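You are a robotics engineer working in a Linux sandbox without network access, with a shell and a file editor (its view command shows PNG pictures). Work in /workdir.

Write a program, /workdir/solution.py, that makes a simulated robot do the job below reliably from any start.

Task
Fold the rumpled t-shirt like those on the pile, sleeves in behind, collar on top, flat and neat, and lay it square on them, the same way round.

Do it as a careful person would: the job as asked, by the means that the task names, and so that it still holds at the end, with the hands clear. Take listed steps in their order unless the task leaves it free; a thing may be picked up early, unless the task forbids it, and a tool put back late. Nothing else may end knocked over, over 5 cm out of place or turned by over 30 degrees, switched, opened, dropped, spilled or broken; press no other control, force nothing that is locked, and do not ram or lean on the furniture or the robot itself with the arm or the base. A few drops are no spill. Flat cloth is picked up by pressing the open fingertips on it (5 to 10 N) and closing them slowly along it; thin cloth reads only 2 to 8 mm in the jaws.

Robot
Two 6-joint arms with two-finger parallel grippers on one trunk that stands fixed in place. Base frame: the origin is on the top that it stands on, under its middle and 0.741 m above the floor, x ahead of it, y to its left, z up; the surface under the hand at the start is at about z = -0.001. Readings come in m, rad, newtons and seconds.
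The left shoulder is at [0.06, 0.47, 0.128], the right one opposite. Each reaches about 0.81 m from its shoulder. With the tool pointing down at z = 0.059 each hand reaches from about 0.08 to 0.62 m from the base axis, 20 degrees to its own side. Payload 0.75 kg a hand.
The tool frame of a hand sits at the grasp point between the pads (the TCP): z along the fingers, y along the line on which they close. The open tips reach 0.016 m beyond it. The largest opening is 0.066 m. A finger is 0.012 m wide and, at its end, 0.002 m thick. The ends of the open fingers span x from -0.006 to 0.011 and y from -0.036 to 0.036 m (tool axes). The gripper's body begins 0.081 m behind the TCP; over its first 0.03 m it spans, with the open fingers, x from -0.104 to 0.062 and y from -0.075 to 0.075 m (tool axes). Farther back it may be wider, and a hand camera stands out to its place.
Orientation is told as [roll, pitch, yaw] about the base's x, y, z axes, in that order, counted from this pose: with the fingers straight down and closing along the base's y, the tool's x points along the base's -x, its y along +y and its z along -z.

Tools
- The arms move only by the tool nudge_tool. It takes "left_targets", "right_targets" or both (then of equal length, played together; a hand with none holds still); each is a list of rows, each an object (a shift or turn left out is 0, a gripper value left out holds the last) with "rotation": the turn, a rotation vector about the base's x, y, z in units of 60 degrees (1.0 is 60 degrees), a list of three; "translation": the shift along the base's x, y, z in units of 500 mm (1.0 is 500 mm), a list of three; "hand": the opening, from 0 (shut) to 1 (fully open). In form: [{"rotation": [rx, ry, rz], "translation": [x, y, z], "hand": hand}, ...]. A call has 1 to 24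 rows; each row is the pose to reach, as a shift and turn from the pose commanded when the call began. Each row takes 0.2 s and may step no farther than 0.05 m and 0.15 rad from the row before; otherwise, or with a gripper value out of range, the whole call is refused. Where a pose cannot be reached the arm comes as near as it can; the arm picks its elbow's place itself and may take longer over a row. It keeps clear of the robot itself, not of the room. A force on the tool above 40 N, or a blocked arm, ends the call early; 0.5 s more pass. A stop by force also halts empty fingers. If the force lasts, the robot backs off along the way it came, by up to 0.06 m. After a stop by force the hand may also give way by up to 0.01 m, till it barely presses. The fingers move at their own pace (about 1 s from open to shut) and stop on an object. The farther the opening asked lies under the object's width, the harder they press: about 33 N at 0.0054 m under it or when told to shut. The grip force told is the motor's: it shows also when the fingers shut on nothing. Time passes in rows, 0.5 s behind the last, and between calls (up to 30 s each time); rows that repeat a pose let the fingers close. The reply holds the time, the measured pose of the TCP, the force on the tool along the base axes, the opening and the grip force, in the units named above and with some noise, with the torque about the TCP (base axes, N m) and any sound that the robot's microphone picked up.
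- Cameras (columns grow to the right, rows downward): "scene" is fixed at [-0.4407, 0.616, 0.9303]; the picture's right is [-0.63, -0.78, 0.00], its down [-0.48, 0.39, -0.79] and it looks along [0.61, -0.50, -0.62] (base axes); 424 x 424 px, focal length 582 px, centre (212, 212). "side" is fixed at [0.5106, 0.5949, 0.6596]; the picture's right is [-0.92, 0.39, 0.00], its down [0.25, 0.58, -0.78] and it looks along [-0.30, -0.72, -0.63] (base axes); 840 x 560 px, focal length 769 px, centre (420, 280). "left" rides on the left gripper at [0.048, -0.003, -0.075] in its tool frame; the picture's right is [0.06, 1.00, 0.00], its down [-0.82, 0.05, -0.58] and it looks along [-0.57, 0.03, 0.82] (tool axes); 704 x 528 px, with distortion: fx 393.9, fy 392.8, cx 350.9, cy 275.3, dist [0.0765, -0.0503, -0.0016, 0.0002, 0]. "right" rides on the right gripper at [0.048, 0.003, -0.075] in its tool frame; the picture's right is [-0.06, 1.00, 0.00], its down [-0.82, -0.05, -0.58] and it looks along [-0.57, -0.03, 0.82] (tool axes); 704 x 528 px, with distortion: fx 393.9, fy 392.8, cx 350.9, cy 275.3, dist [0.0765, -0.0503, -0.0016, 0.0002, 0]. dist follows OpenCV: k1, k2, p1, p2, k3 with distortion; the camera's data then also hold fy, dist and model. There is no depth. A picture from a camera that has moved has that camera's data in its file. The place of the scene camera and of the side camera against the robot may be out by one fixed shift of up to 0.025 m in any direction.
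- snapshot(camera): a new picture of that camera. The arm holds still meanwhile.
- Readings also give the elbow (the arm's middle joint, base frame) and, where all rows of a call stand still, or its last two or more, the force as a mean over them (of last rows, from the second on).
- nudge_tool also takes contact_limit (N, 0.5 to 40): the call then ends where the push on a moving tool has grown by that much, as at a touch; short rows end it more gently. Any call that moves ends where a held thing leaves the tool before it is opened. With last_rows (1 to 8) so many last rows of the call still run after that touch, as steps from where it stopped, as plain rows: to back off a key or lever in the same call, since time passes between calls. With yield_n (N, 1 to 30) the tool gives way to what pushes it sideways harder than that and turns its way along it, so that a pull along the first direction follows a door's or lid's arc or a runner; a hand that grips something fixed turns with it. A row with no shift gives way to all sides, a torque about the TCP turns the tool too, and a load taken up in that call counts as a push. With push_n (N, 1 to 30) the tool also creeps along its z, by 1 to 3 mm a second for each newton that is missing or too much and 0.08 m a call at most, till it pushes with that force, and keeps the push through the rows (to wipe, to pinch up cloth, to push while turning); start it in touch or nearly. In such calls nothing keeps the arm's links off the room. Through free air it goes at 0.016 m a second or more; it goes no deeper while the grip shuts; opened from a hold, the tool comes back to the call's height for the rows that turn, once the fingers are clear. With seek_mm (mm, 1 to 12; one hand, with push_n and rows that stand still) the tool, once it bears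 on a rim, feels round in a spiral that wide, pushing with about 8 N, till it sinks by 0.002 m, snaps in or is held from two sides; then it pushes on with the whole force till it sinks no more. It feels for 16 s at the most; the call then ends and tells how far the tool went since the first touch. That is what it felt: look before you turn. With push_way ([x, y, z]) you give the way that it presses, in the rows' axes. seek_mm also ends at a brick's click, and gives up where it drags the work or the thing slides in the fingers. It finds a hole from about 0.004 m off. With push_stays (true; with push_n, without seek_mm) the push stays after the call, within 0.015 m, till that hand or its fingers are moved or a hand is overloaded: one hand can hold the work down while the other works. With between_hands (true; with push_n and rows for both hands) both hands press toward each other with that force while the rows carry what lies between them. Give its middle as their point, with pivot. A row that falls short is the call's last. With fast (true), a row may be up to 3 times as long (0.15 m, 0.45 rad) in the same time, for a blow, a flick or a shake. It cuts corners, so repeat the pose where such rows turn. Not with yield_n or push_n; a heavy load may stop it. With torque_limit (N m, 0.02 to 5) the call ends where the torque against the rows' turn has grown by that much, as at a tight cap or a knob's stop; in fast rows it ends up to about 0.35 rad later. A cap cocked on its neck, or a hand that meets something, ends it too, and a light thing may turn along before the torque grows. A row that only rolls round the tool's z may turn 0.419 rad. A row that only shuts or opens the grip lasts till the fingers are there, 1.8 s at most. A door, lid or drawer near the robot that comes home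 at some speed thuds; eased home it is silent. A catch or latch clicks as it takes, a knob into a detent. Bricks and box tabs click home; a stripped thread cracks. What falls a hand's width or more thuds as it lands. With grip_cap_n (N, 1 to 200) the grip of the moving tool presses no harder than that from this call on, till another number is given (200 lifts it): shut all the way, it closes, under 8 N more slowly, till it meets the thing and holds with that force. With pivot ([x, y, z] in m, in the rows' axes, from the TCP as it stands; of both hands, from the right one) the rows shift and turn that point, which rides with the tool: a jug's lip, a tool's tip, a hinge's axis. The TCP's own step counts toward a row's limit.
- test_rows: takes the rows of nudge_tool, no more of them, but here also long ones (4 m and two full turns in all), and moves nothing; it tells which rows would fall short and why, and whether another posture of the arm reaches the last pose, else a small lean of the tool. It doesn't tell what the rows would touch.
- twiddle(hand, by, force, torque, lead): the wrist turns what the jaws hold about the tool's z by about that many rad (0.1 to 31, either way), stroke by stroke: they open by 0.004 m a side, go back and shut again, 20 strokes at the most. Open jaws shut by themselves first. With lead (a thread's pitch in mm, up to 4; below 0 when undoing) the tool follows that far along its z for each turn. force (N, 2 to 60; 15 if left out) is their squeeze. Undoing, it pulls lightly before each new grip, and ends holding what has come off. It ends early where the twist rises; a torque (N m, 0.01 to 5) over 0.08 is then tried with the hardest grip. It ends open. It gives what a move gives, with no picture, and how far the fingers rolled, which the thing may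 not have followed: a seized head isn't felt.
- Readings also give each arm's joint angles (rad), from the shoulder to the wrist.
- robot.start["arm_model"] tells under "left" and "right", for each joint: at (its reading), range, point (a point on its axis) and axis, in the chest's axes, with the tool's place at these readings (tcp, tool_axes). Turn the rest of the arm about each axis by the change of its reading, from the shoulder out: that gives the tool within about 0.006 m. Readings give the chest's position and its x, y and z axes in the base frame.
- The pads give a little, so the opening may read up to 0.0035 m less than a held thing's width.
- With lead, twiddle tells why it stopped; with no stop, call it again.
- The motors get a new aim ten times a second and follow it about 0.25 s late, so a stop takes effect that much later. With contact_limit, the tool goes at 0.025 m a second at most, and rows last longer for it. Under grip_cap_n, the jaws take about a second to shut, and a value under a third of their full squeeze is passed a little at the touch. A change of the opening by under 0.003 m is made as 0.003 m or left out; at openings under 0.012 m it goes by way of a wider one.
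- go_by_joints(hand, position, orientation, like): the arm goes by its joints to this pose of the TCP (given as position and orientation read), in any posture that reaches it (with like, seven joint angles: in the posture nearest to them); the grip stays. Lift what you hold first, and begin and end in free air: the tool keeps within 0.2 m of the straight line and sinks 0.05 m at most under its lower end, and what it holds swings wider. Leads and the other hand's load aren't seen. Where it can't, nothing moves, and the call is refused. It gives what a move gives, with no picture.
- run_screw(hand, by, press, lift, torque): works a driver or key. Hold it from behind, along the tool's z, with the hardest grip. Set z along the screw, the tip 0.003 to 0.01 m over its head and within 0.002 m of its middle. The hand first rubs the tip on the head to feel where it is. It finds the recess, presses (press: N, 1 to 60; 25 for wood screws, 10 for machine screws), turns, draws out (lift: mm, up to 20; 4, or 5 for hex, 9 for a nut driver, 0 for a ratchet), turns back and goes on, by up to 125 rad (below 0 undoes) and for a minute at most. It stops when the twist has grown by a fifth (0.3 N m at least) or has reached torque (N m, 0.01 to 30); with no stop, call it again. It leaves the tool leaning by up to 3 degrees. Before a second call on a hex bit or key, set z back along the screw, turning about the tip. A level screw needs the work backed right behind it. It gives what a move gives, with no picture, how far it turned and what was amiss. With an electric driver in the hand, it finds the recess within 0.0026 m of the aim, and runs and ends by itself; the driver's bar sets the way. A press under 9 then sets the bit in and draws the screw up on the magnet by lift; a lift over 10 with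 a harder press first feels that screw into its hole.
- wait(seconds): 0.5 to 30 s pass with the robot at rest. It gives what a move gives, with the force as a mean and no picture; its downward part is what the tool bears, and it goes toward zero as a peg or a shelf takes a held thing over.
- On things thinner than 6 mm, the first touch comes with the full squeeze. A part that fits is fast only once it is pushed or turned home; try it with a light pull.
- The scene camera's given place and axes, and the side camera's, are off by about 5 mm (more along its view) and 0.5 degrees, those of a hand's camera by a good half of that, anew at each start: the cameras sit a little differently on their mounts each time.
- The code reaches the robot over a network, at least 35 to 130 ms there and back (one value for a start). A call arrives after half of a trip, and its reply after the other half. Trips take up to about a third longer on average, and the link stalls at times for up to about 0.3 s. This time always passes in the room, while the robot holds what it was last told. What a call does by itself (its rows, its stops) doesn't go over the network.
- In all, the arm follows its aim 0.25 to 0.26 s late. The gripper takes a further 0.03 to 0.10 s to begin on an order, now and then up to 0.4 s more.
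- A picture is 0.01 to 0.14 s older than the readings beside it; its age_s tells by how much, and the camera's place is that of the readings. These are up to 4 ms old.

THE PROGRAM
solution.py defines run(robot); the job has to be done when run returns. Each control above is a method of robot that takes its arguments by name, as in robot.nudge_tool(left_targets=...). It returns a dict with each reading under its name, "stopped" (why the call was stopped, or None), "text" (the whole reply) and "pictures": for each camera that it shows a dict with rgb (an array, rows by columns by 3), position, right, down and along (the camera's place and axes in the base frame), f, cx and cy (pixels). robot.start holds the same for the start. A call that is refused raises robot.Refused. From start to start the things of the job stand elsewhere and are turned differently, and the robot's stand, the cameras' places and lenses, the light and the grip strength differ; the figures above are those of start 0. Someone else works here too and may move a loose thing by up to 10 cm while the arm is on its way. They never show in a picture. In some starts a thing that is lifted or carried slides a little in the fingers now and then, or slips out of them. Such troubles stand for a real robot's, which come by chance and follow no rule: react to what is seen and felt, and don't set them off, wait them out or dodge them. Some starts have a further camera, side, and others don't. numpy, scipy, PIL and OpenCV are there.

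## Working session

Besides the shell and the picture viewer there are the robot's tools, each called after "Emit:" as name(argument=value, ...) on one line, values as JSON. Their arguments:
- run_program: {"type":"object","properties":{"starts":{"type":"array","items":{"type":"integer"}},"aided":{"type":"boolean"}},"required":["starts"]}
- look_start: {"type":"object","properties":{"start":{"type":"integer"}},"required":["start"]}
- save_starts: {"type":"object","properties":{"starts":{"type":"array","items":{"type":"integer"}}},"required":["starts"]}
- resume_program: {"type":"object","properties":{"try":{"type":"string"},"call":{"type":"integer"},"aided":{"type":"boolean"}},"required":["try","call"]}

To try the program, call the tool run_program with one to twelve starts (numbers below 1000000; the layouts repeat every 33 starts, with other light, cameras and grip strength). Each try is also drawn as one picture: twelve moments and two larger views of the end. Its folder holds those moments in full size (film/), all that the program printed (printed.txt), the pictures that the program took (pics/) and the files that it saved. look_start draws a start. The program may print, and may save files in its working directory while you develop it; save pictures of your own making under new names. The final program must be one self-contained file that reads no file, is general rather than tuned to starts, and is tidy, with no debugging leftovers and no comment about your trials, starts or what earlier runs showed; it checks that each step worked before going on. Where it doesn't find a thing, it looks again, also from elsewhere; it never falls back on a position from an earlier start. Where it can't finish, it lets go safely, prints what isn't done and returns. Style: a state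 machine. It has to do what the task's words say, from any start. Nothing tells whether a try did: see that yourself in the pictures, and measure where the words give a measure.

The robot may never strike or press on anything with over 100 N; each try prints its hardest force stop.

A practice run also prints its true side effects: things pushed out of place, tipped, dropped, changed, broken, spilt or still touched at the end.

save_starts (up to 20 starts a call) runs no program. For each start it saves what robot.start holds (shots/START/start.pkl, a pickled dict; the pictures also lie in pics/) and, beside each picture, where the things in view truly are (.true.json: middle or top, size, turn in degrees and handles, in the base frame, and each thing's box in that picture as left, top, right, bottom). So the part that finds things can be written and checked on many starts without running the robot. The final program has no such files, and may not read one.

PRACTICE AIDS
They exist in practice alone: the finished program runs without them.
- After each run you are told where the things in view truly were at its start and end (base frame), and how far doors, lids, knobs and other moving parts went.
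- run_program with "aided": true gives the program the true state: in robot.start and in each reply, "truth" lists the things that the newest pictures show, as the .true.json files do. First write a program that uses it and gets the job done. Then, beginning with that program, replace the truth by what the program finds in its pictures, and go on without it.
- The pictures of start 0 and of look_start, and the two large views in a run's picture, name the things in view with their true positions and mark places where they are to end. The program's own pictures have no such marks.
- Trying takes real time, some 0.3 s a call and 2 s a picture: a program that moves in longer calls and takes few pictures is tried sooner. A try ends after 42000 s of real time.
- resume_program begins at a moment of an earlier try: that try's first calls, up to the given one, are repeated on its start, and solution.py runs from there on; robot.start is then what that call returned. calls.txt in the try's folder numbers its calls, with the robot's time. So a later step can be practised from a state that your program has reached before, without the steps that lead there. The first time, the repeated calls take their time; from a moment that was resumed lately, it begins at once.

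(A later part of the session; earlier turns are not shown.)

```bash
cd /workdir && cat src/dev.py src/a_base.py
```

```text
import os
os.environ['OPENBLAS_NUM_THREADS'] = '1'
import pickle, time, numpy as np
np.set_printoptions(precision=3, suppress=True, linewidth=200)
class DEV:
    t0 = time.time(); n = 0; truth = None; k = 0; quiet = False
    @staticmethod
    def log(*a):
        if DEV.quiet: return
        if os.environ.get('OFFLINE'): return print(*a)
        with open('log.txt', 'a') as f: print(f'[{time.time()-DEV.t0:.0f} c{DEV.n}]', *a, file=f)
    @staticmethod
    def call(rig, batch, options):
        r = rig.reply
        extra = [l for l in r['text'].split('\n') if not l.startswith(('left', 'right', 'chest', 'time_s'))]
        with open('moves.txt', 'a') as f:
            print(f'[{time.time()-DEV.t0:.0f} c{DEV.n}] t', r['time_s'], len(next(iter(batch.values()))), options, *[f"| {a.name[0]} {a.commanded[0]} err {np.round(1e3*(np.array(r[a.name+'_position'])-a.commanded[0]))} F {r[a.name+'_wrist_force']} op {a.hand:.2f} {r[a.name+'_opening']} {r[a.name+'_finger_force']}" for a in batch], *extra, file=f)
    @staticmethod
    def save(name, obj):
        if os.environ.get('OFFLINE'): return
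        with open(name + '.pkl', 'wb') as f: pickle.dump(obj, f)
    @staticmethod
    def views(views):
        import cv2
        return [({k: (cv2.imencode('.png', v)[1] if k == 'rgb' else v) for k, v in w.picture.items()}, w.arm.name, w.joints, w.arm.offsets, w.arm.mount) for w in views]
    @staticmethod
    def shots(rig, arms):
        for a in arms: rig.robot.snapshot(camera=a if isinstance(a, str) else a.name)
    @staticmethod
    def mark(rig, tag, views=None, **more):
        DEV.k += 1
        st = dict(n=DEV.n, tag=tag, room=rig.room.__dict__ | {'pile': rig.room.pile and rig.room.pile.__dict__}, arms=[a.__dict__ for a in rig.arms], reply={k: v for k, v in rig.reply.items() if k != 'pictures'}, truth=DEV.truth, views=views and DEV.views(views), **more)
        DEV.save(f'st{DEV.k:02d}', st); DEV.log('MARK', DEV.k, tag, 't', rig.reply['time_s'])
    @staticmethod
    def restore(rig, st):
        rig.room.__dict__.update(st['room']); p = Packet.__new__(Packet); p.__dict__.update(st['room']['pile']); rig.room.pile = p
        for a, d in zip(rig.arms, st['arms']): a.__dict__.update(d)
        rig.reply = st['reply']; DEV.truth = st['truth']; DEV.n = st['n']
        import cv2
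        return [View(dict(p, rgb=cv2.imdecode(p['rgb'], 1)), rig.arms[n == 'right'], q) for p, n, q, _, _ in st['views'] or []]
    @staticmethod
    def resume(rig):
        import glob
        if not rig.robot.start['time_s']: return None, None
        for f in sorted(glob.glob('/workdir/runs/*_start' + os.getcwd().split('_start')[-1].split('_')[0] + '/st*.pkl'))[::-1]:
            st = pickle.load(open(f, 'rb'))
            if abs(st['reply']['time_s'] - rig.robot.start['time_s']) < 0.15:
                DEV.k = int(f[-6:-4]); V = DEV.restore(rig, st); DEV.log('resumed', f); return V, st
        raise RuntimeError('no state at %s' % rig.robot.start['time_s'])
    class Spy:
        def __init__(s, robot):
            s._r = robot; s.start = robot.start; s.Refused = robot.Refused; s._see(robot.start)
        def _see(s, r):
            for t in r.get('truth') or []:
                if t['name'] == 'red t-shirt': DEV.truth = t
        def __getattr__(s, k):
            def f(**kw):
                r = getattr(s._r, k)(**kw); DEV.n += 1; s._see(r); return r
            return f
    @staticmethod
    def guard(f):
        def g(robot):
            try: f(DEV.Spy(robot))
            except Exception:
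                import traceback; DEV.log('CRASH', traceback.format_exc()); print('CRASH')
        return g
import cv2
import numpy as np
from scipy import ndimage
from scipy.optimize import least_squares
from scipy.spatial.transform import Rotation

cv2.setNumThreads(1)

# ---------------------------------------------------------------- geometry

UP = np.array([0.0, 0.0, 1.0])


def rot_about(k, angle):
    matrix = np.zeros(np.shape(angle) + (3, 3))
    i, j = (k + 1) % 3, (k + 2) % 3
    matrix[..., k, k] = 1
    matrix[..., i, i] = matrix[..., j, j] = np.cos(angle)
    matrix[..., j, i] = np.sin(angle)
    matrix[..., i, j] = -matrix[..., j, i]
    return matrix


def rot_x(angle):
    return rot_about(0, angle)


def rot_y(angle):
    return rot_about(1, angle)


def rot_z(angle):
    return rot_about(2, angle)


def rot(vector):
    return Rotation.from_rotvec(vector).as_matrix()


def rotvec(matrix):
    return Rotation.from_matrix(matrix).as_rotvec()


def norm(v):
    return np.linalg.norm(v, axis=-1)


def unit(v):
    v = np.asarray(v, float)
    return v / (norm(v)[..., None] + 1e-12)


def heading(v):
    return np.arctan2(v[..., 1], v[..., 0])


def way(angle):
    return np.stack([np.cos(angle), np.sin(angle)], -1)


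def across(v):
    return np.stack([-v[..., 1], v[..., 0]], -1)


def wrap(angle):
    return (angle + np.pi) % (2 * np.pi) - np.pi


def at(xy, z):
    xy = np.asarray(xy, float)
    return np.stack(np.broadcast_arrays(xy[..., 0], xy[..., 1], z), -1)


def tool_axes(yaw, lean=0.0):
    """Fingers down, closing across `yaw`, their tips swung towards `yaw` by `lean`."""
    return rot_z(yaw) @ rot_y(np.pi - lean)


# ---------------------------------------------------------------- the arms

UPPER_ARM, FOREARM, HAND, UPPER_ARM_BEND = 0.3059, 0.3, 0.1998, 0.1958
JOINT_LOW = np.array([-2.96, -1.73, 0.12, -2.0, -1.75, -2.9])
JOINT_HIGH = np.array([2.96, 1.16, 3.0, 2.0, 2.1, 2.9])
TIP = 0.016
EASY_REACH = 0.582
PUSH_DEPTH = 0.004
FULL_OPENING = 0.066
CAMERA_PLACE = np.array([0.048, 0.0, -0.075])
CAMERA_TILT = 0.61
ROW_STEP, ROW_TURN, MAX_ROWS = 0.048, 0.145, 24
# Spheres (x, y, z, radius) in tool axes that wrap the hand.
HAND_SPHERES = np.array([
    [0, 0, -0.035, 0.022], [0, 0.048, -0.1, 0.036], [0, -0.048, -0.1, 0.036],
    [-0.082, 0, -0.108, 0.038], [0.045, 0, -0.085, 0.022], [0, 0, -0.15, 0.04],
    [0, 0, -0.2, 0.04]])


def pose_of(reply, name):
    turn = Rotation.from_euler("xyz", reply[name + "_orientation"]).as_matrix()
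    return np.array(reply[name + "_position"], float), turn @ tool_axes(0.0)


class Arm:
    """One arm. Joints and poses are the true ones: the readings plus the fitted offsets."""

    def __init__(self, name, side):
        self.name, self.side = name, side
        self.shoulder = np.array([0.06, 0.47 * side, 0.128])
        self.offsets = np.zeros(6)
        self.mount = np.zeros(6)
        self.joints = None
        self.commanded = None
        self.anchored = False
        self.hand = 1.0

    def read_joints(self, reply):
        q, s = reply[self.name + "_joint angles"], -self.side
        return np.array([s * q[0], q[1], q[3], s * q[4], q[5], s * q[6]])

    def links(self, q):
        waist, upper, bend, twist, tilt, roll = np.moveaxis(q, -1, 0)
        elbow = self.shoulder + UPPER_ARM * (rot_z(waist) @ rot_y(upper + UPPER_ARM_BEND))[..., 2]
        forearm = rot_z(waist) @ rot_y(upper + bend)
        return elbow, elbow + FOREARM * forearm[..., 2], forearm @ rot_z(twist) @ rot_y(tilt) @ rot_z(roll)

    def forward(self, q):
        _, wrist, axes = self.links(q)
        return wrist + HAND * axes[..., 2], axes

    def solve(self, place, axes):
        """The joints for poses of the tool, and which of the poses are in reach."""
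        wrist = place - HAND * axes[..., 2] - self.shoulder
        reach = np.clip(norm(wrist), 0.12, 0.598)
        waist, slope = heading(wrist), np.arctan2(norm(wrist[..., :2]), wrist[..., 2])
        gap = UPPER_ARM ** 2 - FOREARM ** 2
        upper = slope - np.arccos((reach ** 2 + gap) / (2 * UPPER_ARM * reach)) - UPPER_ARM_BEND
        fore = slope + np.arccos((reach ** 2 - gap) / (2 * FOREARM * reach))
        m = rot_y(-fore) @ rot_z(-waist) @ axes
        s = np.where(m[..., 0, 2] > -0.3 * abs(m[..., 1, 2]), 1.0, -1.0)
        q = np.stack([waist, upper, fore - upper, np.arctan2(s * m[..., 1, 2], s * m[..., 0, 2]),
                      s * np.arccos(np.clip(m[..., 2, 2], -1, 1)), np.arctan2(s * m[..., 2, 1], -s * m[..., 2, 0])], -1)
        return q, (reach == norm(wrist)) & (q > JOINT_LOW).all(-1) & (q < JOINT_HIGH).all(-1)

    def inverse(self, place, axes):
        q, reached = self.solve(place, axes)
        return q if reached else None

    def spheres(self, q):
        elbow, wrist, axes = self.links(q)
        hand = wrist[..., None, :] + (HAND_SPHERES[:, :3] + HAND * UP) @ np.swapaxes(axes, -1, -2)
        forearm = elbow[..., None, :] + np.linspace(0, 0.85, 6)[:, None] * (wrist - elbow)[..., None, :]
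        return np.concatenate([hand, forearm], -2), np.r_[HAND_SPHERES[:, 3], np.full(6, 0.04)]

    def bearing(self, xy):
        return heading(np.asarray(xy)[..., :2] - self.shoulder[:2])

    def least_lean(self, tip):
        """How far the fingers must swing outwards for their tips to get there; infinite if too far."""
        offset = tip - self.shoulder
        distance, length = norm(offset), HAND + TIP
        cosine = (distance ** 2 + length ** 2 - EASY_REACH ** 2) / (2 * distance * length)
        lean = np.arctan2(norm(offset[..., :2]), -offset[..., 2]) - np.arccos(np.clip(cosine, -1, 1))
        return np.where((cosine < 1) & (norm(offset[..., :2]) > 0.15), np.maximum(lean, 0), np.inf)

    @property
    def pose(self):
        return self.forward(self.joints)


class Rig:
    """Both arms behind the robot's controls."""

    def __init__(self, robot):
        self.robot, self.reply = robot, robot.start
        self.left, self.right = Arm("left", 1), Arm("right", -1)
        self.arms = (self.left, self.right)
        for arm in self.arms:
            self.adopt_reading(arm)

    def adopt_reading(self, arm):
        arm.commanded = pose_of(self.reply, arm.name)
        arm.joints = arm.read_joints(self.reply) + arm.offsets

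    def anchor(self, arm):
        """Command the present pose absolutely, so that the base of the relative rows is known."""
        place, axes = arm.commanded
        angles = Rotation.from_matrix(axes @ tool_axes(0.0).T).as_euler("xyz")
        try:
            self.reply = self.robot.go_by_joints(hand=arm.name, position=place.tolist(), orientation=angles.tolist())
        except self.robot.Refused:
            return
        arm.anchored = True

    def measured(self, arm):
        return arm.forward(arm.read_joints(self.reply) + arm.offsets)

    def opening(self, arm):
        return self.reply[arm.name + "_opening"]

    def play(self, paths, fast=False, **options):
        """Run rows of (joints, opening) for each arm. Tells whether they ran to their end."""
        scale = 3.0 if fast else 1.0
        rows = {arm: [] for arm in paths}
        last = {arm: arm.commanded for arm in paths}
        for step in zip(*paths.values()):
            goals = {arm: arm.forward(q - arm.offsets) for arm, (q, _) in zip(paths, step)}
            shifts = {arm: (p - last[arm][0], rotvec(r @ last[arm][1].T)) for arm, (p, r) in goals.items()}
            parts = 1 + int(max(max(norm(d) / 0.0495, norm(t) / 0.149) for d, t in shifts.values()) / scale)
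            for arm, (_, hand) in zip(paths, step):
                (p, r), (d, t) = last[arm], shifts[arm]
                rows[arm] += [(p + f * d, rot(f * t) @ r, hand) for f in np.arange(1, parts + 1) / parts]
            last = goals
        if fast:
            options["fast"] = True
        for end in reversed(range(len(next(iter(rows.values()))), 0, -MAX_ROWS)):
            batch = {arm: rows[arm][max(end - MAX_ROWS, 0):end] for arm in rows}
            targets = {arm.name + "_targets": [
                {"translation": ((p - arm.commanded[0]) / 0.5).tolist(),
                 "rotation": (rotvec(r @ arm.commanded[1].T) / np.radians(60)).tolist(),
                 "hand": float(hand)} for p, r, hand in batch[arm]] for arm in batch}
            self.reply = self.robot.nudge_tool(**targets, **options)
            for arm in batch:
                arm.commanded, arm.hand = batch[arm][-1][:2], batch[arm][-1][2]
            DEV.call(self, batch, options)  #DEV
            if self.reply["stopped"]:
                for arm in batch:
                    self.adopt_reading(arm)
                return False
        for arm in paths:
            arm.joints = paths[arm][-1][0]
            if "push_n" in options:
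                self.follow_creep(arm)
        return True

    def follow_creep(self, arm):
        """A push leaves the commanded pose a little under the surface that it met."""
        place, axes = arm.commanded
        place = at(place, pose_of(self.reply, arm.name)[0][2] - PUSH_DEPTH)
        arm.commanded, arm.anchored = (place, axes), False
        arm.joints = arm.solve(place, axes)[0] + arm.offsets

    def snapshot(self, arm):
        picture = self.robot.snapshot(camera=arm.name)["pictures"][arm.name]
        return View(picture, arm, arm.read_joints(self.reply))
```

```bash
cd /workdir && cat src/b_vision.py
```

```text
# ---------------------------------------------------------------- pictures

# Where the open fingers show in a hand camera, as shares of the picture's width and height.
FINGER_OUTLINES = (np.array([[0, 0.40], [0.325, 0.30], [0.35, 0.44], [0.195, 1], [0, 1]]),
                   np.array([[1, 0.33], [0.675, 0.275], [0.66, 0.44], [0.805, 1], [1, 1]]))
REDNESS = 0.38


class Grid:
    """A map of the table: rows run along -x, columns along -y."""

    def __init__(self, low, high, step):
        self.high, self.step = np.asarray(high, float), step
        self.shape = tuple(np.round((self.high - low) / step).astype(int))

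    def points(self):
        return self.place(np.stack(np.indices(self.shape), -1))

    def place(self, cell):
        return self.high - np.asarray(cell) * self.step

    def cell(self, place):
        return (self.high - np.asarray(place)) / self.step

    def sample(self, image, place):
        cell = np.moveaxis(self.cell(place), -1, 0)
        return ndimage.map_coordinates(image, cell, order=1, mode="nearest")

    def polygon(self, corners):
        image = np.zeros(self.shape, np.uint8)
        cv2.fillPoly(image, [np.round(self.cell(corners)[:, ::-1] * 16).astype(np.int32)], 1, shift=4)
        return image > 0


def disc(radius):
    size = 2 * int(round(radius)) + 1
    return cv2.getStructuringElement(cv2.MORPH_ELLIPSE, (size, size))


def grow(mask, radius):
    change = cv2.dilate if radius > 0 else cv2.erode
    return change(mask.astype(np.uint8), disc(abs(radius))) > 0


class View:
    """A picture of a hand camera, placed by the arm's calibration."""

    def __init__(self, picture, arm, joints):
        self.picture, self.arm, self.joints = picture, arm, joints
        self.rgb = np.ascontiguousarray(picture["rgb"], np.uint8)
        place, axes = arm.forward(joints)
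        self.local_place = axes.T @ (np.asarray(picture["position"]) - place)
        self.local_axes = axes.T @ np.stack([picture[k] for k in ("right", "down", "along")], 1)
        self.free = np.full(self.rgb.shape[:2], 255, np.uint8)
        size = self.rgb.shape[1::-1]
        cv2.fillPoly(self.free, [(outline * size).astype(np.int32) for outline in FINGER_OUTLINES], 0)

    def pose(self, errors=None):
        errors = np.r_[self.arm.offsets, self.arm.mount] if errors is None else errors
        place, axes = self.arm.forward(self.joints + errors[:6])
        return place + axes @ (self.local_place + errors[9:]), axes @ rot(errors[6:9]) @ self.local_axes

    def project(self, points):
        place, axes = self.pose()
        local = ((points - place) @ axes).astype(np.float32)
        depth = np.maximum(local[..., 2], 1e-3)
        x, y = local[..., 0] / depth, local[..., 1] / depth
        c = self.picture
        k1, k2, p1, p2, k3 = (float(k) for k in c.get("dist", np.zeros(5)))
        r = np.minimum(x * x + y * y, 1.6)
        bend = 1 + r * (k1 + r * (k2 + r * k3))
        u = c["cx"] + c["f"] * (x * bend + 2 * p1 * x * y + p2 * (r + 2 * x * x))
        v = c["cy"] + c.get("fy", c["f"]) * (y * bend + p1 * (r + 2 * y * y) + 2 * p2 * x * y)
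        return np.where(r < 1.6, u, -9).astype(np.float32), v.astype(np.float32)

    def from_above(self, grid, height):
        """The picture cast on a level plane, and where it is free of the fingers."""
        u, v = self.project(np.dstack([grid.points(), np.full(grid.shape, height)]))
        return cv2.remap(self.rgb, u, v, cv2.INTER_LINEAR), cv2.remap(self.free, u, v, cv2.INTER_LINEAR) == 255

    def table_colour(self):
        rgb, free = self.from_above(Grid((-0.1, -0.6), (0.5, 0.6), 0.008), 0.0)
        pixels = rgb[free & (redness(rgb) < REDNESS)].astype(np.float32)
        if len(pixels) < 20:
            return np.full(3, 160, np.float32)
        return np.median(pixels[pixels[:, 1] >= np.percentile(pixels[:, 1], 60)], 0)


def redness(rgb):
    rgb = cv2.GaussianBlur(rgb.astype(np.float32), (0, 0), 0.8)
    r, g, b = np.moveaxis(np.log(rgb + 3), -1, 0)
    return r - g - 0.5 * np.maximum(g - b, 0)


def find_features(view):
    grid, height = Grid((-0.12, -0.45), (0.5, 0.45), 0.001), 0.03
    rgb, free = view.from_above(grid, height)
    mask = grow(free, -7) & grow(redness(rgb) > REDNESS, 12)
    green = np.log(cv2.GaussianBlur(rgb[..., 1].astype(np.float32), (0, 0), 1.0) + 10)
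    grey = np.clip((green - 2.5) * 80, 0, 255).astype(np.uint8)
    keys, codes = cv2.SIFT_create(400, contrastThreshold=0.015).detectAndCompute(grey, mask.astype(np.uint8))
    if len(keys) < 8:
        return None
    places = grid.place([k.pt[::-1] for k in keys])
    eye, axes = view.pose()
    rays = (np.c_[places, np.full(len(keys), height)] - eye) @ axes
    return places, rays, codes, np.radians([k.angle for k in keys]), np.array([k.size for k in keys])


def match_views(views):
    """Rows of: two views' numbers, and the rays under which they see one spot of cloth."""
    features, found = [find_features(view) for view in views], []
    for i, a in enumerate(features):
        for j, b in enumerate(features[:i]):
            if a is None or b is None:
                continue
            pairs = [(m.distance, m.queryIdx, m.trainIdx) for m, rival in cv2.BFMatcher().knnMatch(a[2], b[2], k=2)
                     if m.distance < 0.75 * rival.distance]
            rows = [(i, j, *a[1][u], *b[1][v]) for _, u, v in sorted(pairs)
                    if norm(a[0][u] - b[0][v]) < 0.1 and abs(wrap(a[3][u] - b[3][v])) < 0.44
                    and 0.75 < a[4][u] / b[4][v] < 1.33 and a[4][u] < 16]
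            if len(rows) >= 5:
                found += rows[:25]
    return np.array(found).reshape(-1, 8)


def calibrate(arms, views, touches):
    """Fit joint offsets and camera mounts so that the views agree and all touches are level.

    Returns the table's height and the spots that were triangulated."""
    matches = match_views(views)
    first, second = matches[:, :2].astype(int).T
    spread = np.r_[np.tile(np.r_[np.radians([0.6, 0.5, 0.5, 1.6, 1.2, 2.8, 0.25, 0.25, 0.25]), [0.002] * 3], 2), 0.006]
    usual_table = -0.005

    def errors(x, arm):
        return x[:24].reshape(2, 12)[arms.index(arm)]

    def meet(x):
        eyes, axes = map(np.array, zip(*(view.pose(errors(x, view.arm)) for view in views)))
        a = np.einsum("nij,nj->ni", axes[first], matches[:, 2:5])
        b = np.einsum("nij,nj->ni", axes[second], matches[:, 5:8])
        a, b = a / a[:, 2:], b / b[:, 2:]
        foot = eyes[first] - a * eyes[first, 2:]
        gap, slant = foot - eyes[second] + b * eyes[second, 2:], a - b
        z = np.clip(-(gap * slant).sum(1) / ((slant ** 2).sum(1) + 1e-9), -0.02, 0.075)[:, None]
        return (gap + slant * z)[:, :2], foot + a * z

    def misfit(x, scale):
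        miss = meet(x)[0]
        miss = unit(miss) * np.sqrt(np.log1p((norm(miss) / scale) ** 2))[:, None]
        level = [(tip_height(*arm.forward(q + errors(x, arm)[:6])) - usual_table - x[24]) / 0.001 for arm, q in touches]
        return np.r_[0.7 * miss.ravel(), level, x / spread]

    x = np.zeros(25)
    for scale in (0.02, 0.004, 0.0015):
        x = least_squares(misfit, x, x_scale=spread, max_nfev=12, args=(scale,)).x
    for arm in arms:
        arm.joints = arm.joints - arm.offsets + errors(x, arm)[:6]
        arm.offsets, arm.mount = errors(x, arm)[:6], errors(x, arm)[6:]
    miss, spots = meet(x)
    DEV.log('cal', len(miss), np.percentile(norm(miss), [50, 80]) * 1e3, [np.degrees(a.offsets) for a in arms], usual_table + x[24])  #DEV
    return usual_table + x[24], spots[norm(miss) < 0.002]


def tip_height(place, axes):
    """Height of the lowest corner of the shut fingertips."""
    return min((place + axes @ [x, 0, TIP])[2] for x in (-0.006, 0.011))


class Mosaic:
    """Several views joined into one map, in colours relative to the table's."""

    def __init__(self, views, grid, height):
        self.grid = grid
        points = grid.points()
        colour = np.zeros(grid.shape + (3,), np.float32)
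        weight = np.zeros(grid.shape, np.float32)
        red_votes, bare_votes = np.zeros(grid.shape, int), np.zeros(grid.shape, int)
        for view in views:
            rgb, free = view.from_above(grid, height)
            relative = rgb.astype(np.float32) / view.table_colour()
            red = redness(relative * 160) > REDNESS
            dark = ~red & (relative.max(2) < 0.42)
            free &= ~grow(grow(dark, -0.008 / grid.step), 0.014 / grid.step)
            red_votes += free & red
            bare_votes += free & ~red & ~dark
            eye = view.pose()[0]
            distance = np.hypot(2.0 * norm(points - eye[:2]), eye[2])
            border = cv2.distanceTransform(free.astype(np.uint8), cv2.DIST_L2, 3) * grid.step
            share = (np.minimum(border / 0.04, 1) ** 2 * (0.4 / distance) ** 8).astype(np.float32)
            colour += relative * share[..., None]
            weight += share
        self.seen = weight > 0
        self.colour = colour / np.maximum(weight, 1e-30)[..., None]
        self.red = self.seen & (redness(self.colour * 160) > REDNESS)
        self.red_in_all = (red_votes > 0) & (bare_votes * 6 < red_votes)


def find_edges(mosaic):
    """The table's long edges as (normal, offset, whether a wall rises there)."""
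    grid = mosaic.grid
    shade = np.log(cv2.GaussianBlur(mosaic.colour, (0, 0), 1.0) + 0.02)
    points = grid.points()
    plates = (points[..., 0] < PLATE_FRONT + 0.02) & (abs(points[..., 1]) > PLATE_INNER - 0.02)
    usable = grow(mosaic.seen & ~grow(mosaic.red, 0.02 / grid.step) & ~plates, -4)
    layers = (shade[..., 1], 3 * (shade[..., 0] - shade[..., 1]), 2 * (shade[..., 1] - shade[..., 2]))
    offsets, run = np.arange(0.02, 0.76, 0.003), np.arange(-0.55, 0.55, 0.01)

    def contrast(normal):
        spots = offsets[:, None, None] * normal + run[:, None] * across(normal)
        valid = grid.sample(usable.astype(np.float32), spots) > 0.99
        steps = np.array([grid.sample(layer, spots + 0.006 * normal) - grid.sample(layer, spots - 0.006 * normal)
                          for layer in layers])
        return abs((np.clip(steps, -0.15, 0.15) * valid).sum(2)).sum(0) / (valid.sum(1) + 15)

    angles = np.radians(np.arange(-32, 32, 0.7))
    ahead = np.array([contrast(way(a)) * (offsets > 0.2) for a in angles])
    behind = np.array([contrast(-way(a)) * (offsets < 0.45) for a in angles])
    best = np.argmax(ahead.max(1) + behind.max(1))
    edges = []
    for normal, scores in ((way(angles[best]), ahead[best]), (-way(angles[best]), behind[best])):
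        strong = np.flatnonzero((scores >= ndimage.maximum_filter1d(scores, 7)) & (scores > 0.7 * scores.max()))
        offset = offsets[strong[0]] if scores.max() > 0.06 else 0.25
        beyond = usable & (points @ normal > offset + 0.03) & (abs(points[..., 1]) < 0.5)
        floor = beyond.sum() > 200 and np.median(layers[1][beyond]) > 0.15
        edges.append((normal, offset, not floor))
    return edges


def blobs(mask):
    labels, count = ndimage.label(mask)
    sizes = np.bincount(labels.ravel(), minlength=count + 1)[1:]
    return [labels == k + 1 for k in np.argsort(-sizes)[:4]]


def outline_of(mask, grid):
    """The outer border of a mask, counter-clockwise."""
    contours, _ = cv2.findContours(mask.astype(np.uint8), cv2.RETR_EXTERNAL, cv2.CHAIN_APPROX_NONE)
    line = grid.place(max(contours, key=cv2.contourArea)[:, 0, ::-1])
    return line if cv2.contourArea(line.astype(np.float32), True) > 0 else line[::-1]


class Packet:
    """A folded shirt seen from above: a rectangle whose `up` points to the collar."""

    def __init__(self, mask, printed, grid, top):
        self.top = top
        line = outline_of(mask, grid)
        _, sides, angle = cv2.minAreaRect(line.astype(np.float32))
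        up = way(np.radians(angle + 90 * (sides[1] > sides[0])))
        for _ in range(2):
            u, v = line @ across(up), line @ up
            middle = abs(v - (v.max() + v.min()) / 2) < 0.36 * np.ptp(v)
            flanks = [middle & (s * (u - u.mean()) > 0) for s in (-1, 1)]
            up = unit(up + np.mean([np.polyfit(v[k], u[k], 1)[0] for k in flanks]) * across(up))
        self.print_area = printed.sum() * grid.step ** 2
        if printed.any() and (grid.points()[printed].mean(0) - grid.points()[mask].mean(0)) @ up > 0:
            up = -up
        u, v = line @ across(up), line @ up
        low, high = np.percentile(np.c_[u, v], [2, 98], axis=0)
        self.up, self.size = up, high - low + grid.step
        self.centre = (low + high) / 2 @ np.array([across(up), up])
        self.fill = mask.sum() * grid.step ** 2 / self.size.prod()

    def local(self, xy):
        return (xy - self.centre) @ np.array([across(self.up), self.up]).T

    def outside(self, xy):
        """Distance from the rectangle, below zero within it."""
        excess = abs(self.local(xy)) - self.size / 2
        return norm(np.maximum(excess, 0)) + np.minimum(excess.max(-1), 0)


def find_pile(views, top):
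    """The most rectangular patch of cloth at this height, or None."""
    grid = Grid((-0.25, -0.56), (0.64, 0.56), 0.002)
    red = Mosaic(views, grid, top - 0.008).red
    solid = np.any([ndimage.binary_fill_holes(grow(grow(blob, 10), -10)) for blob in blobs(red)] + [red], 0)
    found = []
    for core in blobs(grow(solid, -0.045 / grid.step)):
        mask = blobs(grow(grow(solid & grow(core, 0.066 / grid.step), -3), 3))[0]
        found.append(Packet(mask, grow(mask, -4) & ~red, grid, top))
    DEV.log('pile', [(p.centre, p.size, round(p.fill, 2), round(p.print_area * 1e4)) for p in found])  #DEV
    found = [packet for packet in found if packet.fill > 0.8 and packet.size.min() > 0.12]
    return max(found, key=lambda packet: packet.fill, default=None)
```

```bash
cd /workdir && cat src/c_motion.py src/d_hands.py
```

```text
# ---------------------------------------------------------------- the room

POST_FOOT, POST_POLE = 0.05, 0.022
PLATE_FRONT, PLATE_INNER, TURRET = 0.168, 0.36, 0.07
PILE_HEIGHT = 0.04


class Trouble(Exception):
    """A step cannot be done from here."""


class Room:
    """What the hands have to keep clear of, as far as it is known."""

    def __init__(self):
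        self.table = -0.005
        self.edges = []
        self.walls = []
        self.pile = None

    def on_table(self, xy):
        return np.min([offset - xy @ normal for normal, offset in self.edges], 0)

    def off_plates(self, xy):
        excess = np.stack([abs(xy[..., 0]) - PLATE_FRONT, PLATE_INNER - abs(xy[..., 1])], -1)
        return norm(np.maximum(excess, 0)) + np.minimum(excess.max(-1), 0)

    def off_turrets(self, xy):
        return np.hypot(xy[..., 0] - 0.06, abs(xy[..., 1]) - 0.47) - TURRET

    def free(self, xy):
        """How far places on the table are from its edges and from all that stands on it."""
        gaps = [self.on_table(xy), self.off_plates(xy), norm(xy) - POST_FOOT]
        return np.min(gaps + ([self.pile.outside(xy)] if self.pile else []), 0)

    def clearance(self, arm, q):
        centres, radii = arm.spheres(q)
        xy, z = centres[..., :2], centres[..., 2]
        gaps = [norm(xy) - POST_POLE, np.hypot(np.maximum(norm(xy) - POST_FOOT, 0), np.maximum(z - 0.06, 0)),
                z - self.table + 0.02]
        gaps += [offset - xy @ normal - 0.01 for normal, offset in self.walls]
        gaps.append(np.hypot(np.maximum(self.off_turrets(xy), 0), np.maximum(z - 0.16, 0)))
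        if self.pile is not None:
            gaps.append(np.hypot(np.maximum(self.pile.outside(xy), 0), np.maximum(z - self.pile.top + 0.015, 0)))
        return (np.min(gaps, 0) - radii).min(-1)


def gap_between(arm, q, other, other_q):
    (a, ra), (b, rb) = arm.spheres(q), other.spheres(other_q)
    return (norm(a[..., None, :] - b[..., None, :, :]) - ra[:, None] - rb).min((-1, -2))


def eye_joints(arm, eye, target, top):
    """Joints that put the hand camera at `eye`, facing `target`, the picture's top towards `top`."""
    along = unit(np.asarray(target) - eye)
    right = unit(np.cross(along, at(way(top), 0)))
    axes = np.stack([np.cross(right, along), right, along], 1) @ rot_y(CAMERA_TILT)
    return arm.inverse(eye - axes @ CAMERA_PLACE, axes)


class Mover(Rig):
    """Moves of the empty hands."""

    def __init__(self, robot):
        super().__init__(robot)
        self.room = Room()

    def other(self, arm):
        return self.left if arm is self.right else self.right

    def rest_joints(self, arm):
        place = np.array([0.27, 0.38 * arm.side, 0.24])
        return arm.inverse(place, tool_axes(arm.bearing(place)))

    def sweep(self, start, goal):
        """Postures on the straight way through joint space."""
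        shares = np.linspace(0, 1, 9)
        count = 1
        for arm in goal:
            poses = [arm.forward(start[arm] + f * (goal[arm] - start[arm])) for f in shares]
            for (p, r), (p2, r2) in zip(poses, poses[1:]):
                count = max(count, 8 * norm(p2 - p) / ROW_STEP, 8 * norm(rotvec(r2 @ r.T)) / ROW_TURN)
        count = int(np.ceil(count))
        return [{arm: start[arm] + k / count * (goal[arm] - start[arm]) for arm in goal} for k in range(1, count + 1)]

    def margin(self, posture):
        """The least gap of the moving arms to the room and to each other."""
        left, right = (posture.get(arm, arm.joints) for arm in self.arms)
        return min(gap_between(self.left, left, self.right, right),
                   *(self.room.clearance(arm, q) for arm, q in posture.items()))

    def travel(self, goal, hand=1.0):
        """Go to these joints through free air, by way of the rest posture if need be."""
        start = {arm: arm.joints for arm in goal}
        floor = {arm: min(arm.pose[0][2], arm.forward(goal[arm])[0][2], 0.12) - 0.02 for arm in goal}

        def safety(path):
            return min(min(self.margin(step), *(arm.forward(q)[0][2] - floor[arm] for arm, q in step.items()))
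                       for step in path)

        needed = min(safety([start, goal]), 0.01) - 0.003
        path = self.sweep(start, goal)
        for share in (0.3, 0.6, 1.0):
            if safety(path) >= needed:
                break
            middle = {arm: (1 - share) * (start[arm] + goal[arm]) / 2 + share * self.rest_joints(arm) for arm in goal}
            for arm in goal:
                middle[arm][5] = (start[arm][5] + goal[arm][5]) / 2
            path = max(path, self.sweep(start, middle) + self.sweep(middle, goal), key=safety)
        if not self.play({arm: [(step[arm], hand) for step in path] for arm in goal}):
            raise Trouble("an arm was stopped on its way")

    def rest(self, arms):
        goal = {arm: self.rest_joints(arm) for arm in arms if norm(arm.joints - self.rest_joints(arm)) > 0.1}
        if goal:
            self.travel(goal)
        for arm in arms:
            if not arm.anchored:
                self.anchor(arm)

    def touch_table(self, arm, xy):
        """Set the shut fingertips lightly on the table. Returns the joints' readings there."""
        axes = tool_axes(arm.bearing(xy))
        above, near = (arm.inverse(at(xy, self.room.table + z), axes) for z in (0.14, TIP + 0.022))
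        self.travel({arm: above}, hand=0.0)
        self.play({arm: [(near, 0.0)]})
        self.play({arm: [(near, 0.0)] * 16}, push_n=4)
        joints = arm.read_joints(self.reply)
        self.play({arm: [(above, 0.0)]})
        return joints

    def vantage(self, arm, xy, height, turn):
        """Joints for a view of `xy` from as nearly above as can be; `turn` is the picture's top
        counted from the arm's own direction."""
        bearing = arm.bearing(xy)
        for back in np.arange(0, 0.4, 0.04):
            eye = at(xy - back * way(bearing), height)
            for top in turn + np.array([0, 0.3, -0.3]):
                q = eye_joints(arm, eye, at(xy, 0), bearing + top)
                if q is not None and q[4] > 0.3 and self.room.clearance(arm, q) > 0.025:
                    return q
        return None


# ---------------------------------------------------------------- pinching and carrying

HOVER = 0.075
NEARLY_TOUCHING = 0.008
PRESS = 5
THINNEST_GRIP = 0.0008
LEANS = np.arange(0, 2.0, 0.07)
TWISTS = np.array([0, 0.33, -0.33, 0.67, -0.67, 1.0, -1.0])


class Hold:
    """A pinch and the way that it is carried.

    The fingers close along the heading `inward`, give or take `slack`. `track` has rows of the
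    fingertips' x, y and height over the table, of their turn about the vertical, and of their
    tilt, which swings them towards `inward`. Its first row is the pinch."""

    def __init__(self, inward, track, opening=0.03, slack=1.0, slide=0.0):
        self.inward, self.track, self.opening, self.slack = inward, np.asarray(track, float), opening, slack
        self.xy, self.tilt, self.slide = self.track[0, :2], self.track[0, 4], slide


class Reach:
    """One arm's postures for a hold."""

    def __init__(self, arm, hold, joints, cost):
        self.arm, self.hold, self.joints, self.cost = arm, hold, joints, cost
        self.hover, self.press, self.path = joints[0], joints[1], joints[2:]


def reaches(arm, hold, room, least=0.0):
    """The ways in which an arm can do a hold, the best first; the fingers lean by `least` or more."""
    track = np.vstack([hold.track[:1], hold.track])
    track[:2, 2] += [HOVER, NEARLY_TOUCHING + hold.opening / 2 * np.sin(hold.tilt)]
    track[:2, :2] -= hold.slide * way(hold.inward)
    tips, rows = track[:, :3] + room.table * UP, np.arange(len(track))
    if not np.isfinite(arm.least_lean(tips)).all():
        return []
    twist = np.tile(TWISTS * hold.slack, 2)
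    inward = hold.inward + twist[:, None] + track[:, 3]
    plain = tool_axes(inward, track[:, 4]) @ rot_z(np.repeat([np.pi / 2, -np.pi / 2], len(TWISTS)))[:, None]
    # To reach farther the hand leans outwards; at the pinch only about the line of closing.
    bearing = np.tile(arm.bearing(tips), (len(twist), 1))
    bearing[:, :2] = (inward + np.pi / 2 * np.sign(np.sin(bearing - inward)))[:, :2]
    facing = rot_z(bearing)
    local = np.swapaxes(facing, -1, -2) @ plain
    wrists = (tips - arm.shoulder)[:, None] @ facing - (HAND + TIP) * np.einsum("lij,knj->knli", rot_y(-LEANS), local[..., 2])
    lean = LEANS[(norm(wrists) < EASY_REACH).argmax(-1)]
    lean = np.maximum(lean, np.interp(tips[:, 2], [0.25, 0.55], [least, 1.1]))
    lean[:, :2] = lean[:, :2].max(1, keepdims=True)
    lean[:, 2:] = (lean[:, None] - 0.13 * abs(rows[:, None] - rows)).max(-1)[:, 2:]
    axes = facing @ rot_y(-lean) @ local
    q, reached = arm.solve(tips - axes @ [0.0025, 0, TIP] + 0.0085 * abs(axes[..., 2, :1]) * UP, axes)
    clearance = room.clearance(arm, q).min(1)
    cost = lean[:, 0] + 0.5 * abs(twist) + 20 * np.maximum(0.02 - clearance, 0) + 0.05 * abs(q[:, 1, 5])
    good = reached.all(1) & (lean[:, 0] < 0.86) & (clearance > 0) & (abs(np.diff(q, axis=1)).max((1, 2)) < 1.2)
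    return [Reach(arm, hold, q[k], cost[k]) for k in np.argsort(cost) if good[k]]


class Hands(Mover):
    """Pinches cloth and carries it along planned tracks."""

    def plan(self, holds):
        """The best reaches for one or two holds, or None."""
        if len(holds) == 1:
            found = [[reach] for arm in self.arms for reach in reaches(arm, holds[0], self.room)[:1]]
            return min(found, key=effort, default=None)
        for least in (0.0, 0.25, 0.5):
            plans = []
            for left, right in (holds, holds[::-1]):
                lefts = reaches(self.left, left, self.room, least)
                rights = reaches(self.right, right, self.room, least) if lefts else []
                plans += [[a, b] for a in lefts for b in rights]
            for a, b in sorted(plans, key=effort)[:30]:
                if gap_between(a.arm, a.joints, b.arm, b.joints).min() > 0.006:
                    return [a, b]
            if not plans:
                break
        return None

    def pinch(self, plan):
        """Press the fingertips on the cloth and shut them. Tells whether every hand has cloth."""
        arms = [reach.arm for reach in plan]
        self.rest([arm for arm in self.arms if arm not in arms])
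        self.travel({r.arm: r.hover for r in plan}, hand=plan[0].hold.opening / FULL_OPENING)
        self.play({r.arm: [(r.hover + f * (r.press - r.hover), r.hold.opening / FULL_OPENING) for f in (0.45, 0.75, 0.9, 1)]
                   for r in plan})
        self.play({r.arm: [(r.press, r.arm.hand)] * 7 for r in plan}, push_n=PRESS, push_way=[0, 0, -1])
        if plan[0].hold.slide:
            self.play({r.arm: [(r.arm.solve(r.arm.pose[0] + at(s * way(r.hold.inward), 0), r.arm.pose[1])[0], r.arm.hand)
                               for s in np.linspace(0.25, 1, 4) * r.hold.slide] for r in plan})
        DEV.shots(self, arms)  #DEV
        self.play({arm: [(arm.joints, 0.0)] for arm in arms})
        DEV.shots(self, arms)  #DEV
        return self.holding(arms)

    def holding(self, arms):
        return all(self.opening(arm) > THINNEST_GRIP for arm in arms)

    def carry(self, plan):
        """Follow the tracks. Tells whether the cloth is still held at their end."""
        arrived = self.play({r.arm: [(q, 0.0) for q in r.path] for r in plan})
        return arrived and self.holding([r.arm for r in plan])

    def let_go(self, arms, opening=0.02):
        hand = opening / FULL_OPENING
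        paths = {}
        for arm in arms:
            place, axes = arm.pose
            paths[arm] = [(arm.joints, hand)]
            for rise in (0.015, 0.04, 0.08):
                q = arm.inverse(place + rise * unit(10 * rise * UP - axes[:, 2]), axes)
                paths[arm].append((paths[arm][-1][0] if q is None else q, hand))
        self.play(paths)


def effort(plan):
    return np.inf if plan is None else sum(reach.cost for reach in plan)


def spaced(corners, step=0.04):
    """Rows along a polyline of tracks' states."""
    corners = np.asarray(corners, float)
    rows = [corners[0]]
    for a, b in zip(corners, corners[1:]):
        count = int(np.ceil(max(norm((b - a)[..., :3]).max() / step, norm((b - a)[..., 3:5]).max() / 0.14, 0.1)))
        rows += [a + k / count * (b - a) for k in range(1, count + 1)]
    return np.array(rows)
```

```bash
cd /workdir && cat src/e_look.py dev/eh.py dev/e8.py dev/off.py dev/mk.sh dev/last.sh dev/ed.py
```

```text
# ---------------------------------------------------------------- looking

# Camera place, spot faced and heading of the picture's top, for the left arm; mirrored for the right.
OVERVIEW = (((0.25, 0.25, 0.50), (0.22, 0.20), -2.1), ((0.12, 0.20, 0.48), (0.00, 0.20), -2.27),
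            ((0.33, 0.17, 0.48), (0.40, 0.15), -1.57), ((0.27, 0.25, 0.47), (0.40, 0.22), -0.17))
WORK_AREA = ((-0.45, -0.7), (0.8, 0.7))


class Eyes(Hands):
    """Takes and joins the hand cameras' pictures."""

    def overview(self):
        views = []
        for eye, spot, top in OVERVIEW:
            self.travel({arm: eye_joints(arm, np.multiply(eye, [1, arm.side, 1]), at(spot, 0) * [1, arm.side, 1],
                                         top * arm.side) for arm in self.arms})
            views += [self.snapshot(arm) for arm in self.arms]
        self.rest(self.arms)
        return views

    def views_of(self, arm, wishes):
        """Pictures for rows of (spot, camera height, turn of the picture)."""
        self.rest([self.other(arm)])
        views = []
        for xy, height, turn in wishes:
            q = self.vantage(arm, xy, height, turn * arm.side)
            if q is not None:
                self.travel({arm: q})
                views.append(self.snapshot(arm))
        return views

    def map_room(self, views):
        mosaic = Mosaic(views, Grid(*WORK_AREA, 0.004), self.room.table)
        edges = find_edges(mosaic)
        self.room.edges = [(normal, offset) for normal, offset, _ in edges]
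        self.room.walls = [(normal, offset) for normal, offset, wall in edges if wall]
        points = mosaic.grid.points()
        return points[grow(mosaic.red, -2) & (self.room.on_table(points) > 0) & (abs(points[..., 1]) < 0.55)]

    def survey(self):
        """Find the table and the pile, and calibrate the arms on what lies there."""
        self.rest(self.arms)
        views = self.overview()
        cloth = self.map_room(views)
        if len(cloth) < 500:
            raise Trouble("no shirts are to be seen")
        middles = cloth[[cloth[:, 1].argmax(), cloth[:, 1].argmin()]]
        for _ in range(10):
            nearest = norm(cloth[:, None] - middles).argmin(1)
            middles = np.array([cloth[nearest == k].mean(0) for k in (0, 1)])
        for arm, (own, far) in zip(self.arms, (middles, middles[::-1])):
            views += self.views_of(arm, [(own, 0.3, -2.0), (far, 0.4, -0.7), (far, 0.36, 1.0),
                                         (own, 0.4, 0.6), (own, 0.3, 2.0)])
        calibrate(self.arms, views, [])
        touches = []
        for arm in self.arms[::-1]:
            self.rest([self.other(arm)])
            spots = Grid((-0.2, -0.3), (0.4, 0.3), 0.02).points().reshape(-1, 2)
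            spots = spots[(abs(norm(spots - arm.shoulder[:2]) - 0.4) < 0.16) & (self.room.free(spots) > 0.04)]
            bare = np.array([norm(cloth[::5] - spot).min() for spot in spots])
            for spot in spots[np.argsort(0.1 * norm(spots - [0.27, 0]) - np.minimum(bare, 0.07))]:
                q = arm.inverse(at(spot, 0.02), tool_axes(arm.bearing(spot)))
                if q is not None and self.room.clearance(arm, q) > 0.03:
                    touches.append((arm, self.touch_table(arm, spot)))
                    break
        self.rest(self.arms)
        self.room.table = calibrate(self.arms, views, touches)[0]
        self.map_room(views)
        self.room.pile = find_pile(views, self.room.table + PILE_HEIGHT)
        return views


def look(E,c,tag):
    c=np.array(c); V=[]
    for a in E.arms:
        V+=E.views_of(a,[(c+[0.08,0.12*a.side],0.46,-0.6),(c+[-0.08,0.12*a.side],0.46,-0.6)])
    E.rest(E.arms); DEV.mark(E,tag,V); return V
def do(E,options):
    for holds in options:
        plan=E.plan(holds)
        if plan: break
    else: DEV.log('no plan'); raise Trouble('no plan')
    DEV.log('pinch',E.pinch(plan)); DEV.log('carry',E.carry(plan)); E.let_go([r.arm for r in plan]); E.rest(E.arms)
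def pair(a,b,states,inw,**kw):
    S=spaced(states)
    return [Hold(c,[[*(np.array([x,y])+s*w/2*way(t)),z,t-S[0,3],tilt] for x,y,z,t,tilt,w in S],**kw) for s,c in zip((1,-1),inw)]
def lay(end,d,drop):
    end,d=np.array(end),np.array(d)
    return [at(end-(drop+0.08)*d,drop+0.04)]*4+[at(end-(drop-0.08)*d,drop-0.04),at(end-0.05*d,0.06),at(end,0.022)]
def holds(routes,closings,step=0.03,**kw):
    R=np.array(routes,float); S=spaced(R.transpose(1,0,2),step)
    return [Hold(c,S[:,k],**kw) for k,c in enumerate(closings)]
def edge(E,V,k,d,r=0.03,h=0.004):
    k=np.array(k[:2]); g=Grid(k-0.1,k+0.1,0.001); L=outline_of(blobs(Mosaic(V,g,E.room.table+h).red)[0],g); L=L[norm(L-k)<r]; return L[(L@d).argmax()]
def arc(p,d,R,t0=0,t1=-0.7,z=0.016):
    return [[*(p+f*R*d),max(h*R,z) if f else 0,0,t0+(t1-t0)*k] for f,h,k in ((0,0,0),(0.28,0.45,0.1),(0.7,0.82,0.3),(1.2,0.85,0.6),(1.7,0.5,0.9),(2,0,1))]
def peek(E,c,tag):
    a=E.arms[int(c[1]<0)]; V=E.views_of(a,[(np.array(c)+[x,0],0.4,-0.6) for x in (0.09,-0.09)]); E.rest(E.arms); DEV.mark(E,tag,V); return V
def variant():
    if os.environ.get('OFFLINE'): return 0
    f='/workdir/dev/var.txt'; k=int(open(f).read()); open(f,'w').write(str(k+1)); return k
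def packet(E,V,c,h):
    g=Grid(c-0.17,c+0.17,0.001); m=Mosaic(V,g,E.room.table+h); k=ndimage.binary_fill_holes(grow(grow(blobs(m.red)[0],20),-20)); return Packet(k,grow(k,-4)&~m.red,g,h),outline_of(k,g)
def f(E,V,s,us):
    K,C0=packet(E,V,np.array(DEV.truth['centre'][:2]),0.02); Q=E.room.pile; d=s*K.up; D=s*Q.up; t=wrap(heading(D)-heading(d)); R=[]; DEV.log(K.size,K.up,K.fill)
    for u in us:
        C=C0[abs(K.local(C0)[:,0]-u)<0.002]; p=C[(C@d).argmax()]-0.012*d; l=K.local(p); e=Q.centre+l[0]*across(Q.up)+l[1]*Q.up
        R.append([[*p,0,0,0.3],[*(p-0.04*d),0.1,0,0.2],[*(p-0.14*d),0.22,0,0],[*(p-0.14*d),0.29,0,0],[*(e-0.24*D),0.28,t,0],[*(e-0.24*D),0.275,t,0],[*(e-0.15*D),0.22,t,0.1],[*(e-0.04*D),0.12,t,0.5],[*e,0.055,t,0.65]])
    return [holds(R,[heading(-d)]*len(us),0.03,slack=0.3,opening=0.045)]
J=[(-1,(-0.065,0.065)),(1,(-0.07,0.07)),(-1,(0,))]
@DEV.guard
def run(robot):
    E=Eyes(robot); V,_=DEV.resume(E)
    do(E,f(E,V,*J[variant()])); DEV.shots(E,['scene']); peek(E,E.room.pile.centre,'carry')
import os,sys,pickle,glob,json
os.environ['OFFLINE']='1'
src=''.join(open(f).read() for f in ['/workdir/src/dev.py']+sorted(glob.glob('/workdir/src/[a-z]_*.py')))
open('/tmp/sol_all.py','w').write(src); exec(compile(src,'/tmp/sol_all.py','exec'))
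def mkviews(raw,arms=None,cal=True):
    arms=arms or (Arm('left',1),Arm('right',-1)); out=[]
    for p,n,q,off,mount in raw:
        a=arms[n=='right']; a.joints=q
        if cal: a.offsets,a.mount=off,mount
        p=dict(p); p['rgb']=cv2.imdecode(p['rgb'],1); out.append(View(p,a,q))
    return arms,out
def tile(ims,cols,path='/workdir/pics/m.png',scale=1):
    h=max(i.shape[0] for i in ims); w=max(i.shape[1] for i in ims)
    ims=[np.pad(i if i.ndim==3 else np.dstack([i]*3),((0,h-i.shape[0]+2),(0,w-i.shape[1]+2),(0,0))) for i in ims]
    ims+=[ims[0]*0]*(-len(ims)%cols)
    im=np.vstack([np.hstack(ims[r:r+cols]) for r in range(0,len(ims),cols)])
    if scale!=1: im=cv2.resize(im,None,fx=scale,fy=scale,interpolation=cv2.INTER_AREA)
    cv2.imwrite(path,np.ascontiguousarray(im[...,::-1]))
def label(im,t):
    im=np.ascontiguousarray(im); cv2.putText(im,str(t),(3,14),0,0.5,(0,0,0),3); cv2.putText(im,str(t),(3,14),0,0.5,(255,255,0),1); return im
def loadst(f,cls=None):
    st=pickle.load(open(f,'rb'))
    class R: start=st['reply']
    E=(cls or Eyes)(R); V=DEV.restore(E,st); return E,V,st
def px(g,p): return tuple(np.round(g.cell(np.asarray(p)[:2])[::-1]).astype(int).tolist())
def draw_truth(im,g,ts):
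    if ts:
        for i,k in zip('CDABN',ts['own_corners']+[ts['neck']]): cv2.circle(im,px(g,k),2,(0,0,255),-1); cv2.putText(im,i,px(g,k),0,0.45,(0,0,160))
def layouts():
    out={}
    for s,(d,T) in pickle.load(open('/workdir/dev/layouts.pkl','rb')).items():
        r=Room(); r.__dict__.update(d)
        if d['pile']: r.pile=Packet.__new__(Packet); r.pile.__dict__.update(d['pile'])
        out[s]=(r,T)
    return out
def draw_room(r,g):
    P=g.points(); im=np.full(g.shape+(3,),235,'u1'); im[r.on_table(P)<0]=(150,120,90)
    for n,o in r.walls: im[P@n>o]=(60,60,60)
    im[r.off_plates(P)<0]=(150,150,190); im[norm(P)<0.05]=0
    for s in (1,-1): im[norm(P-[0.06,0.47*s])<0.09]=(70,70,110)
    if r.pile: im[r.pile.outside(P)<0]=(200,60,60); cv2.line(im,px(g,r.pile.centre),px(g,r.pile.centre+0.1*r.pile.up),(255,255,255),2)
    return im
def use(*names):
    for n in names: exec(open(f'/workdir/dev/{n}.py').read(),globals())
#!/bin/sh
cd /workdir; cat src/dev.py src/[a-z]_*.py $(for f in "$@"; do echo dev/$f.py; done) > solution.py; python3 -m py_compile solution.py
#!/bin/bash
# last.sh cols half px : show the states of the newest run
cd /workdir; N=$(ls runs | tail -1 | cut -c1-3); cut -c1-200 runs/${N}_*/log.txt | grep -v 'pinch True\|carry True\|resumed' | tail -${4:-12}; cd dev; python3 show.py $1 $2 $3 ../runs/${N}_*/st*.pkl
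def sub(f,a,b):
    f='/workdir/'+f; s=open(f).read(); assert s.count(a)==1,(f,a,s.count(a)); open(f,'w').write(s.replace(a,b))
def between(f,a,b,new):
    f='/workdir/'+f; s=open(f).read(); i=s.index(a); j=s.index(b,i+1) if b else len(s); open(f,'w').write(s[:i]+new+s[j:])
```

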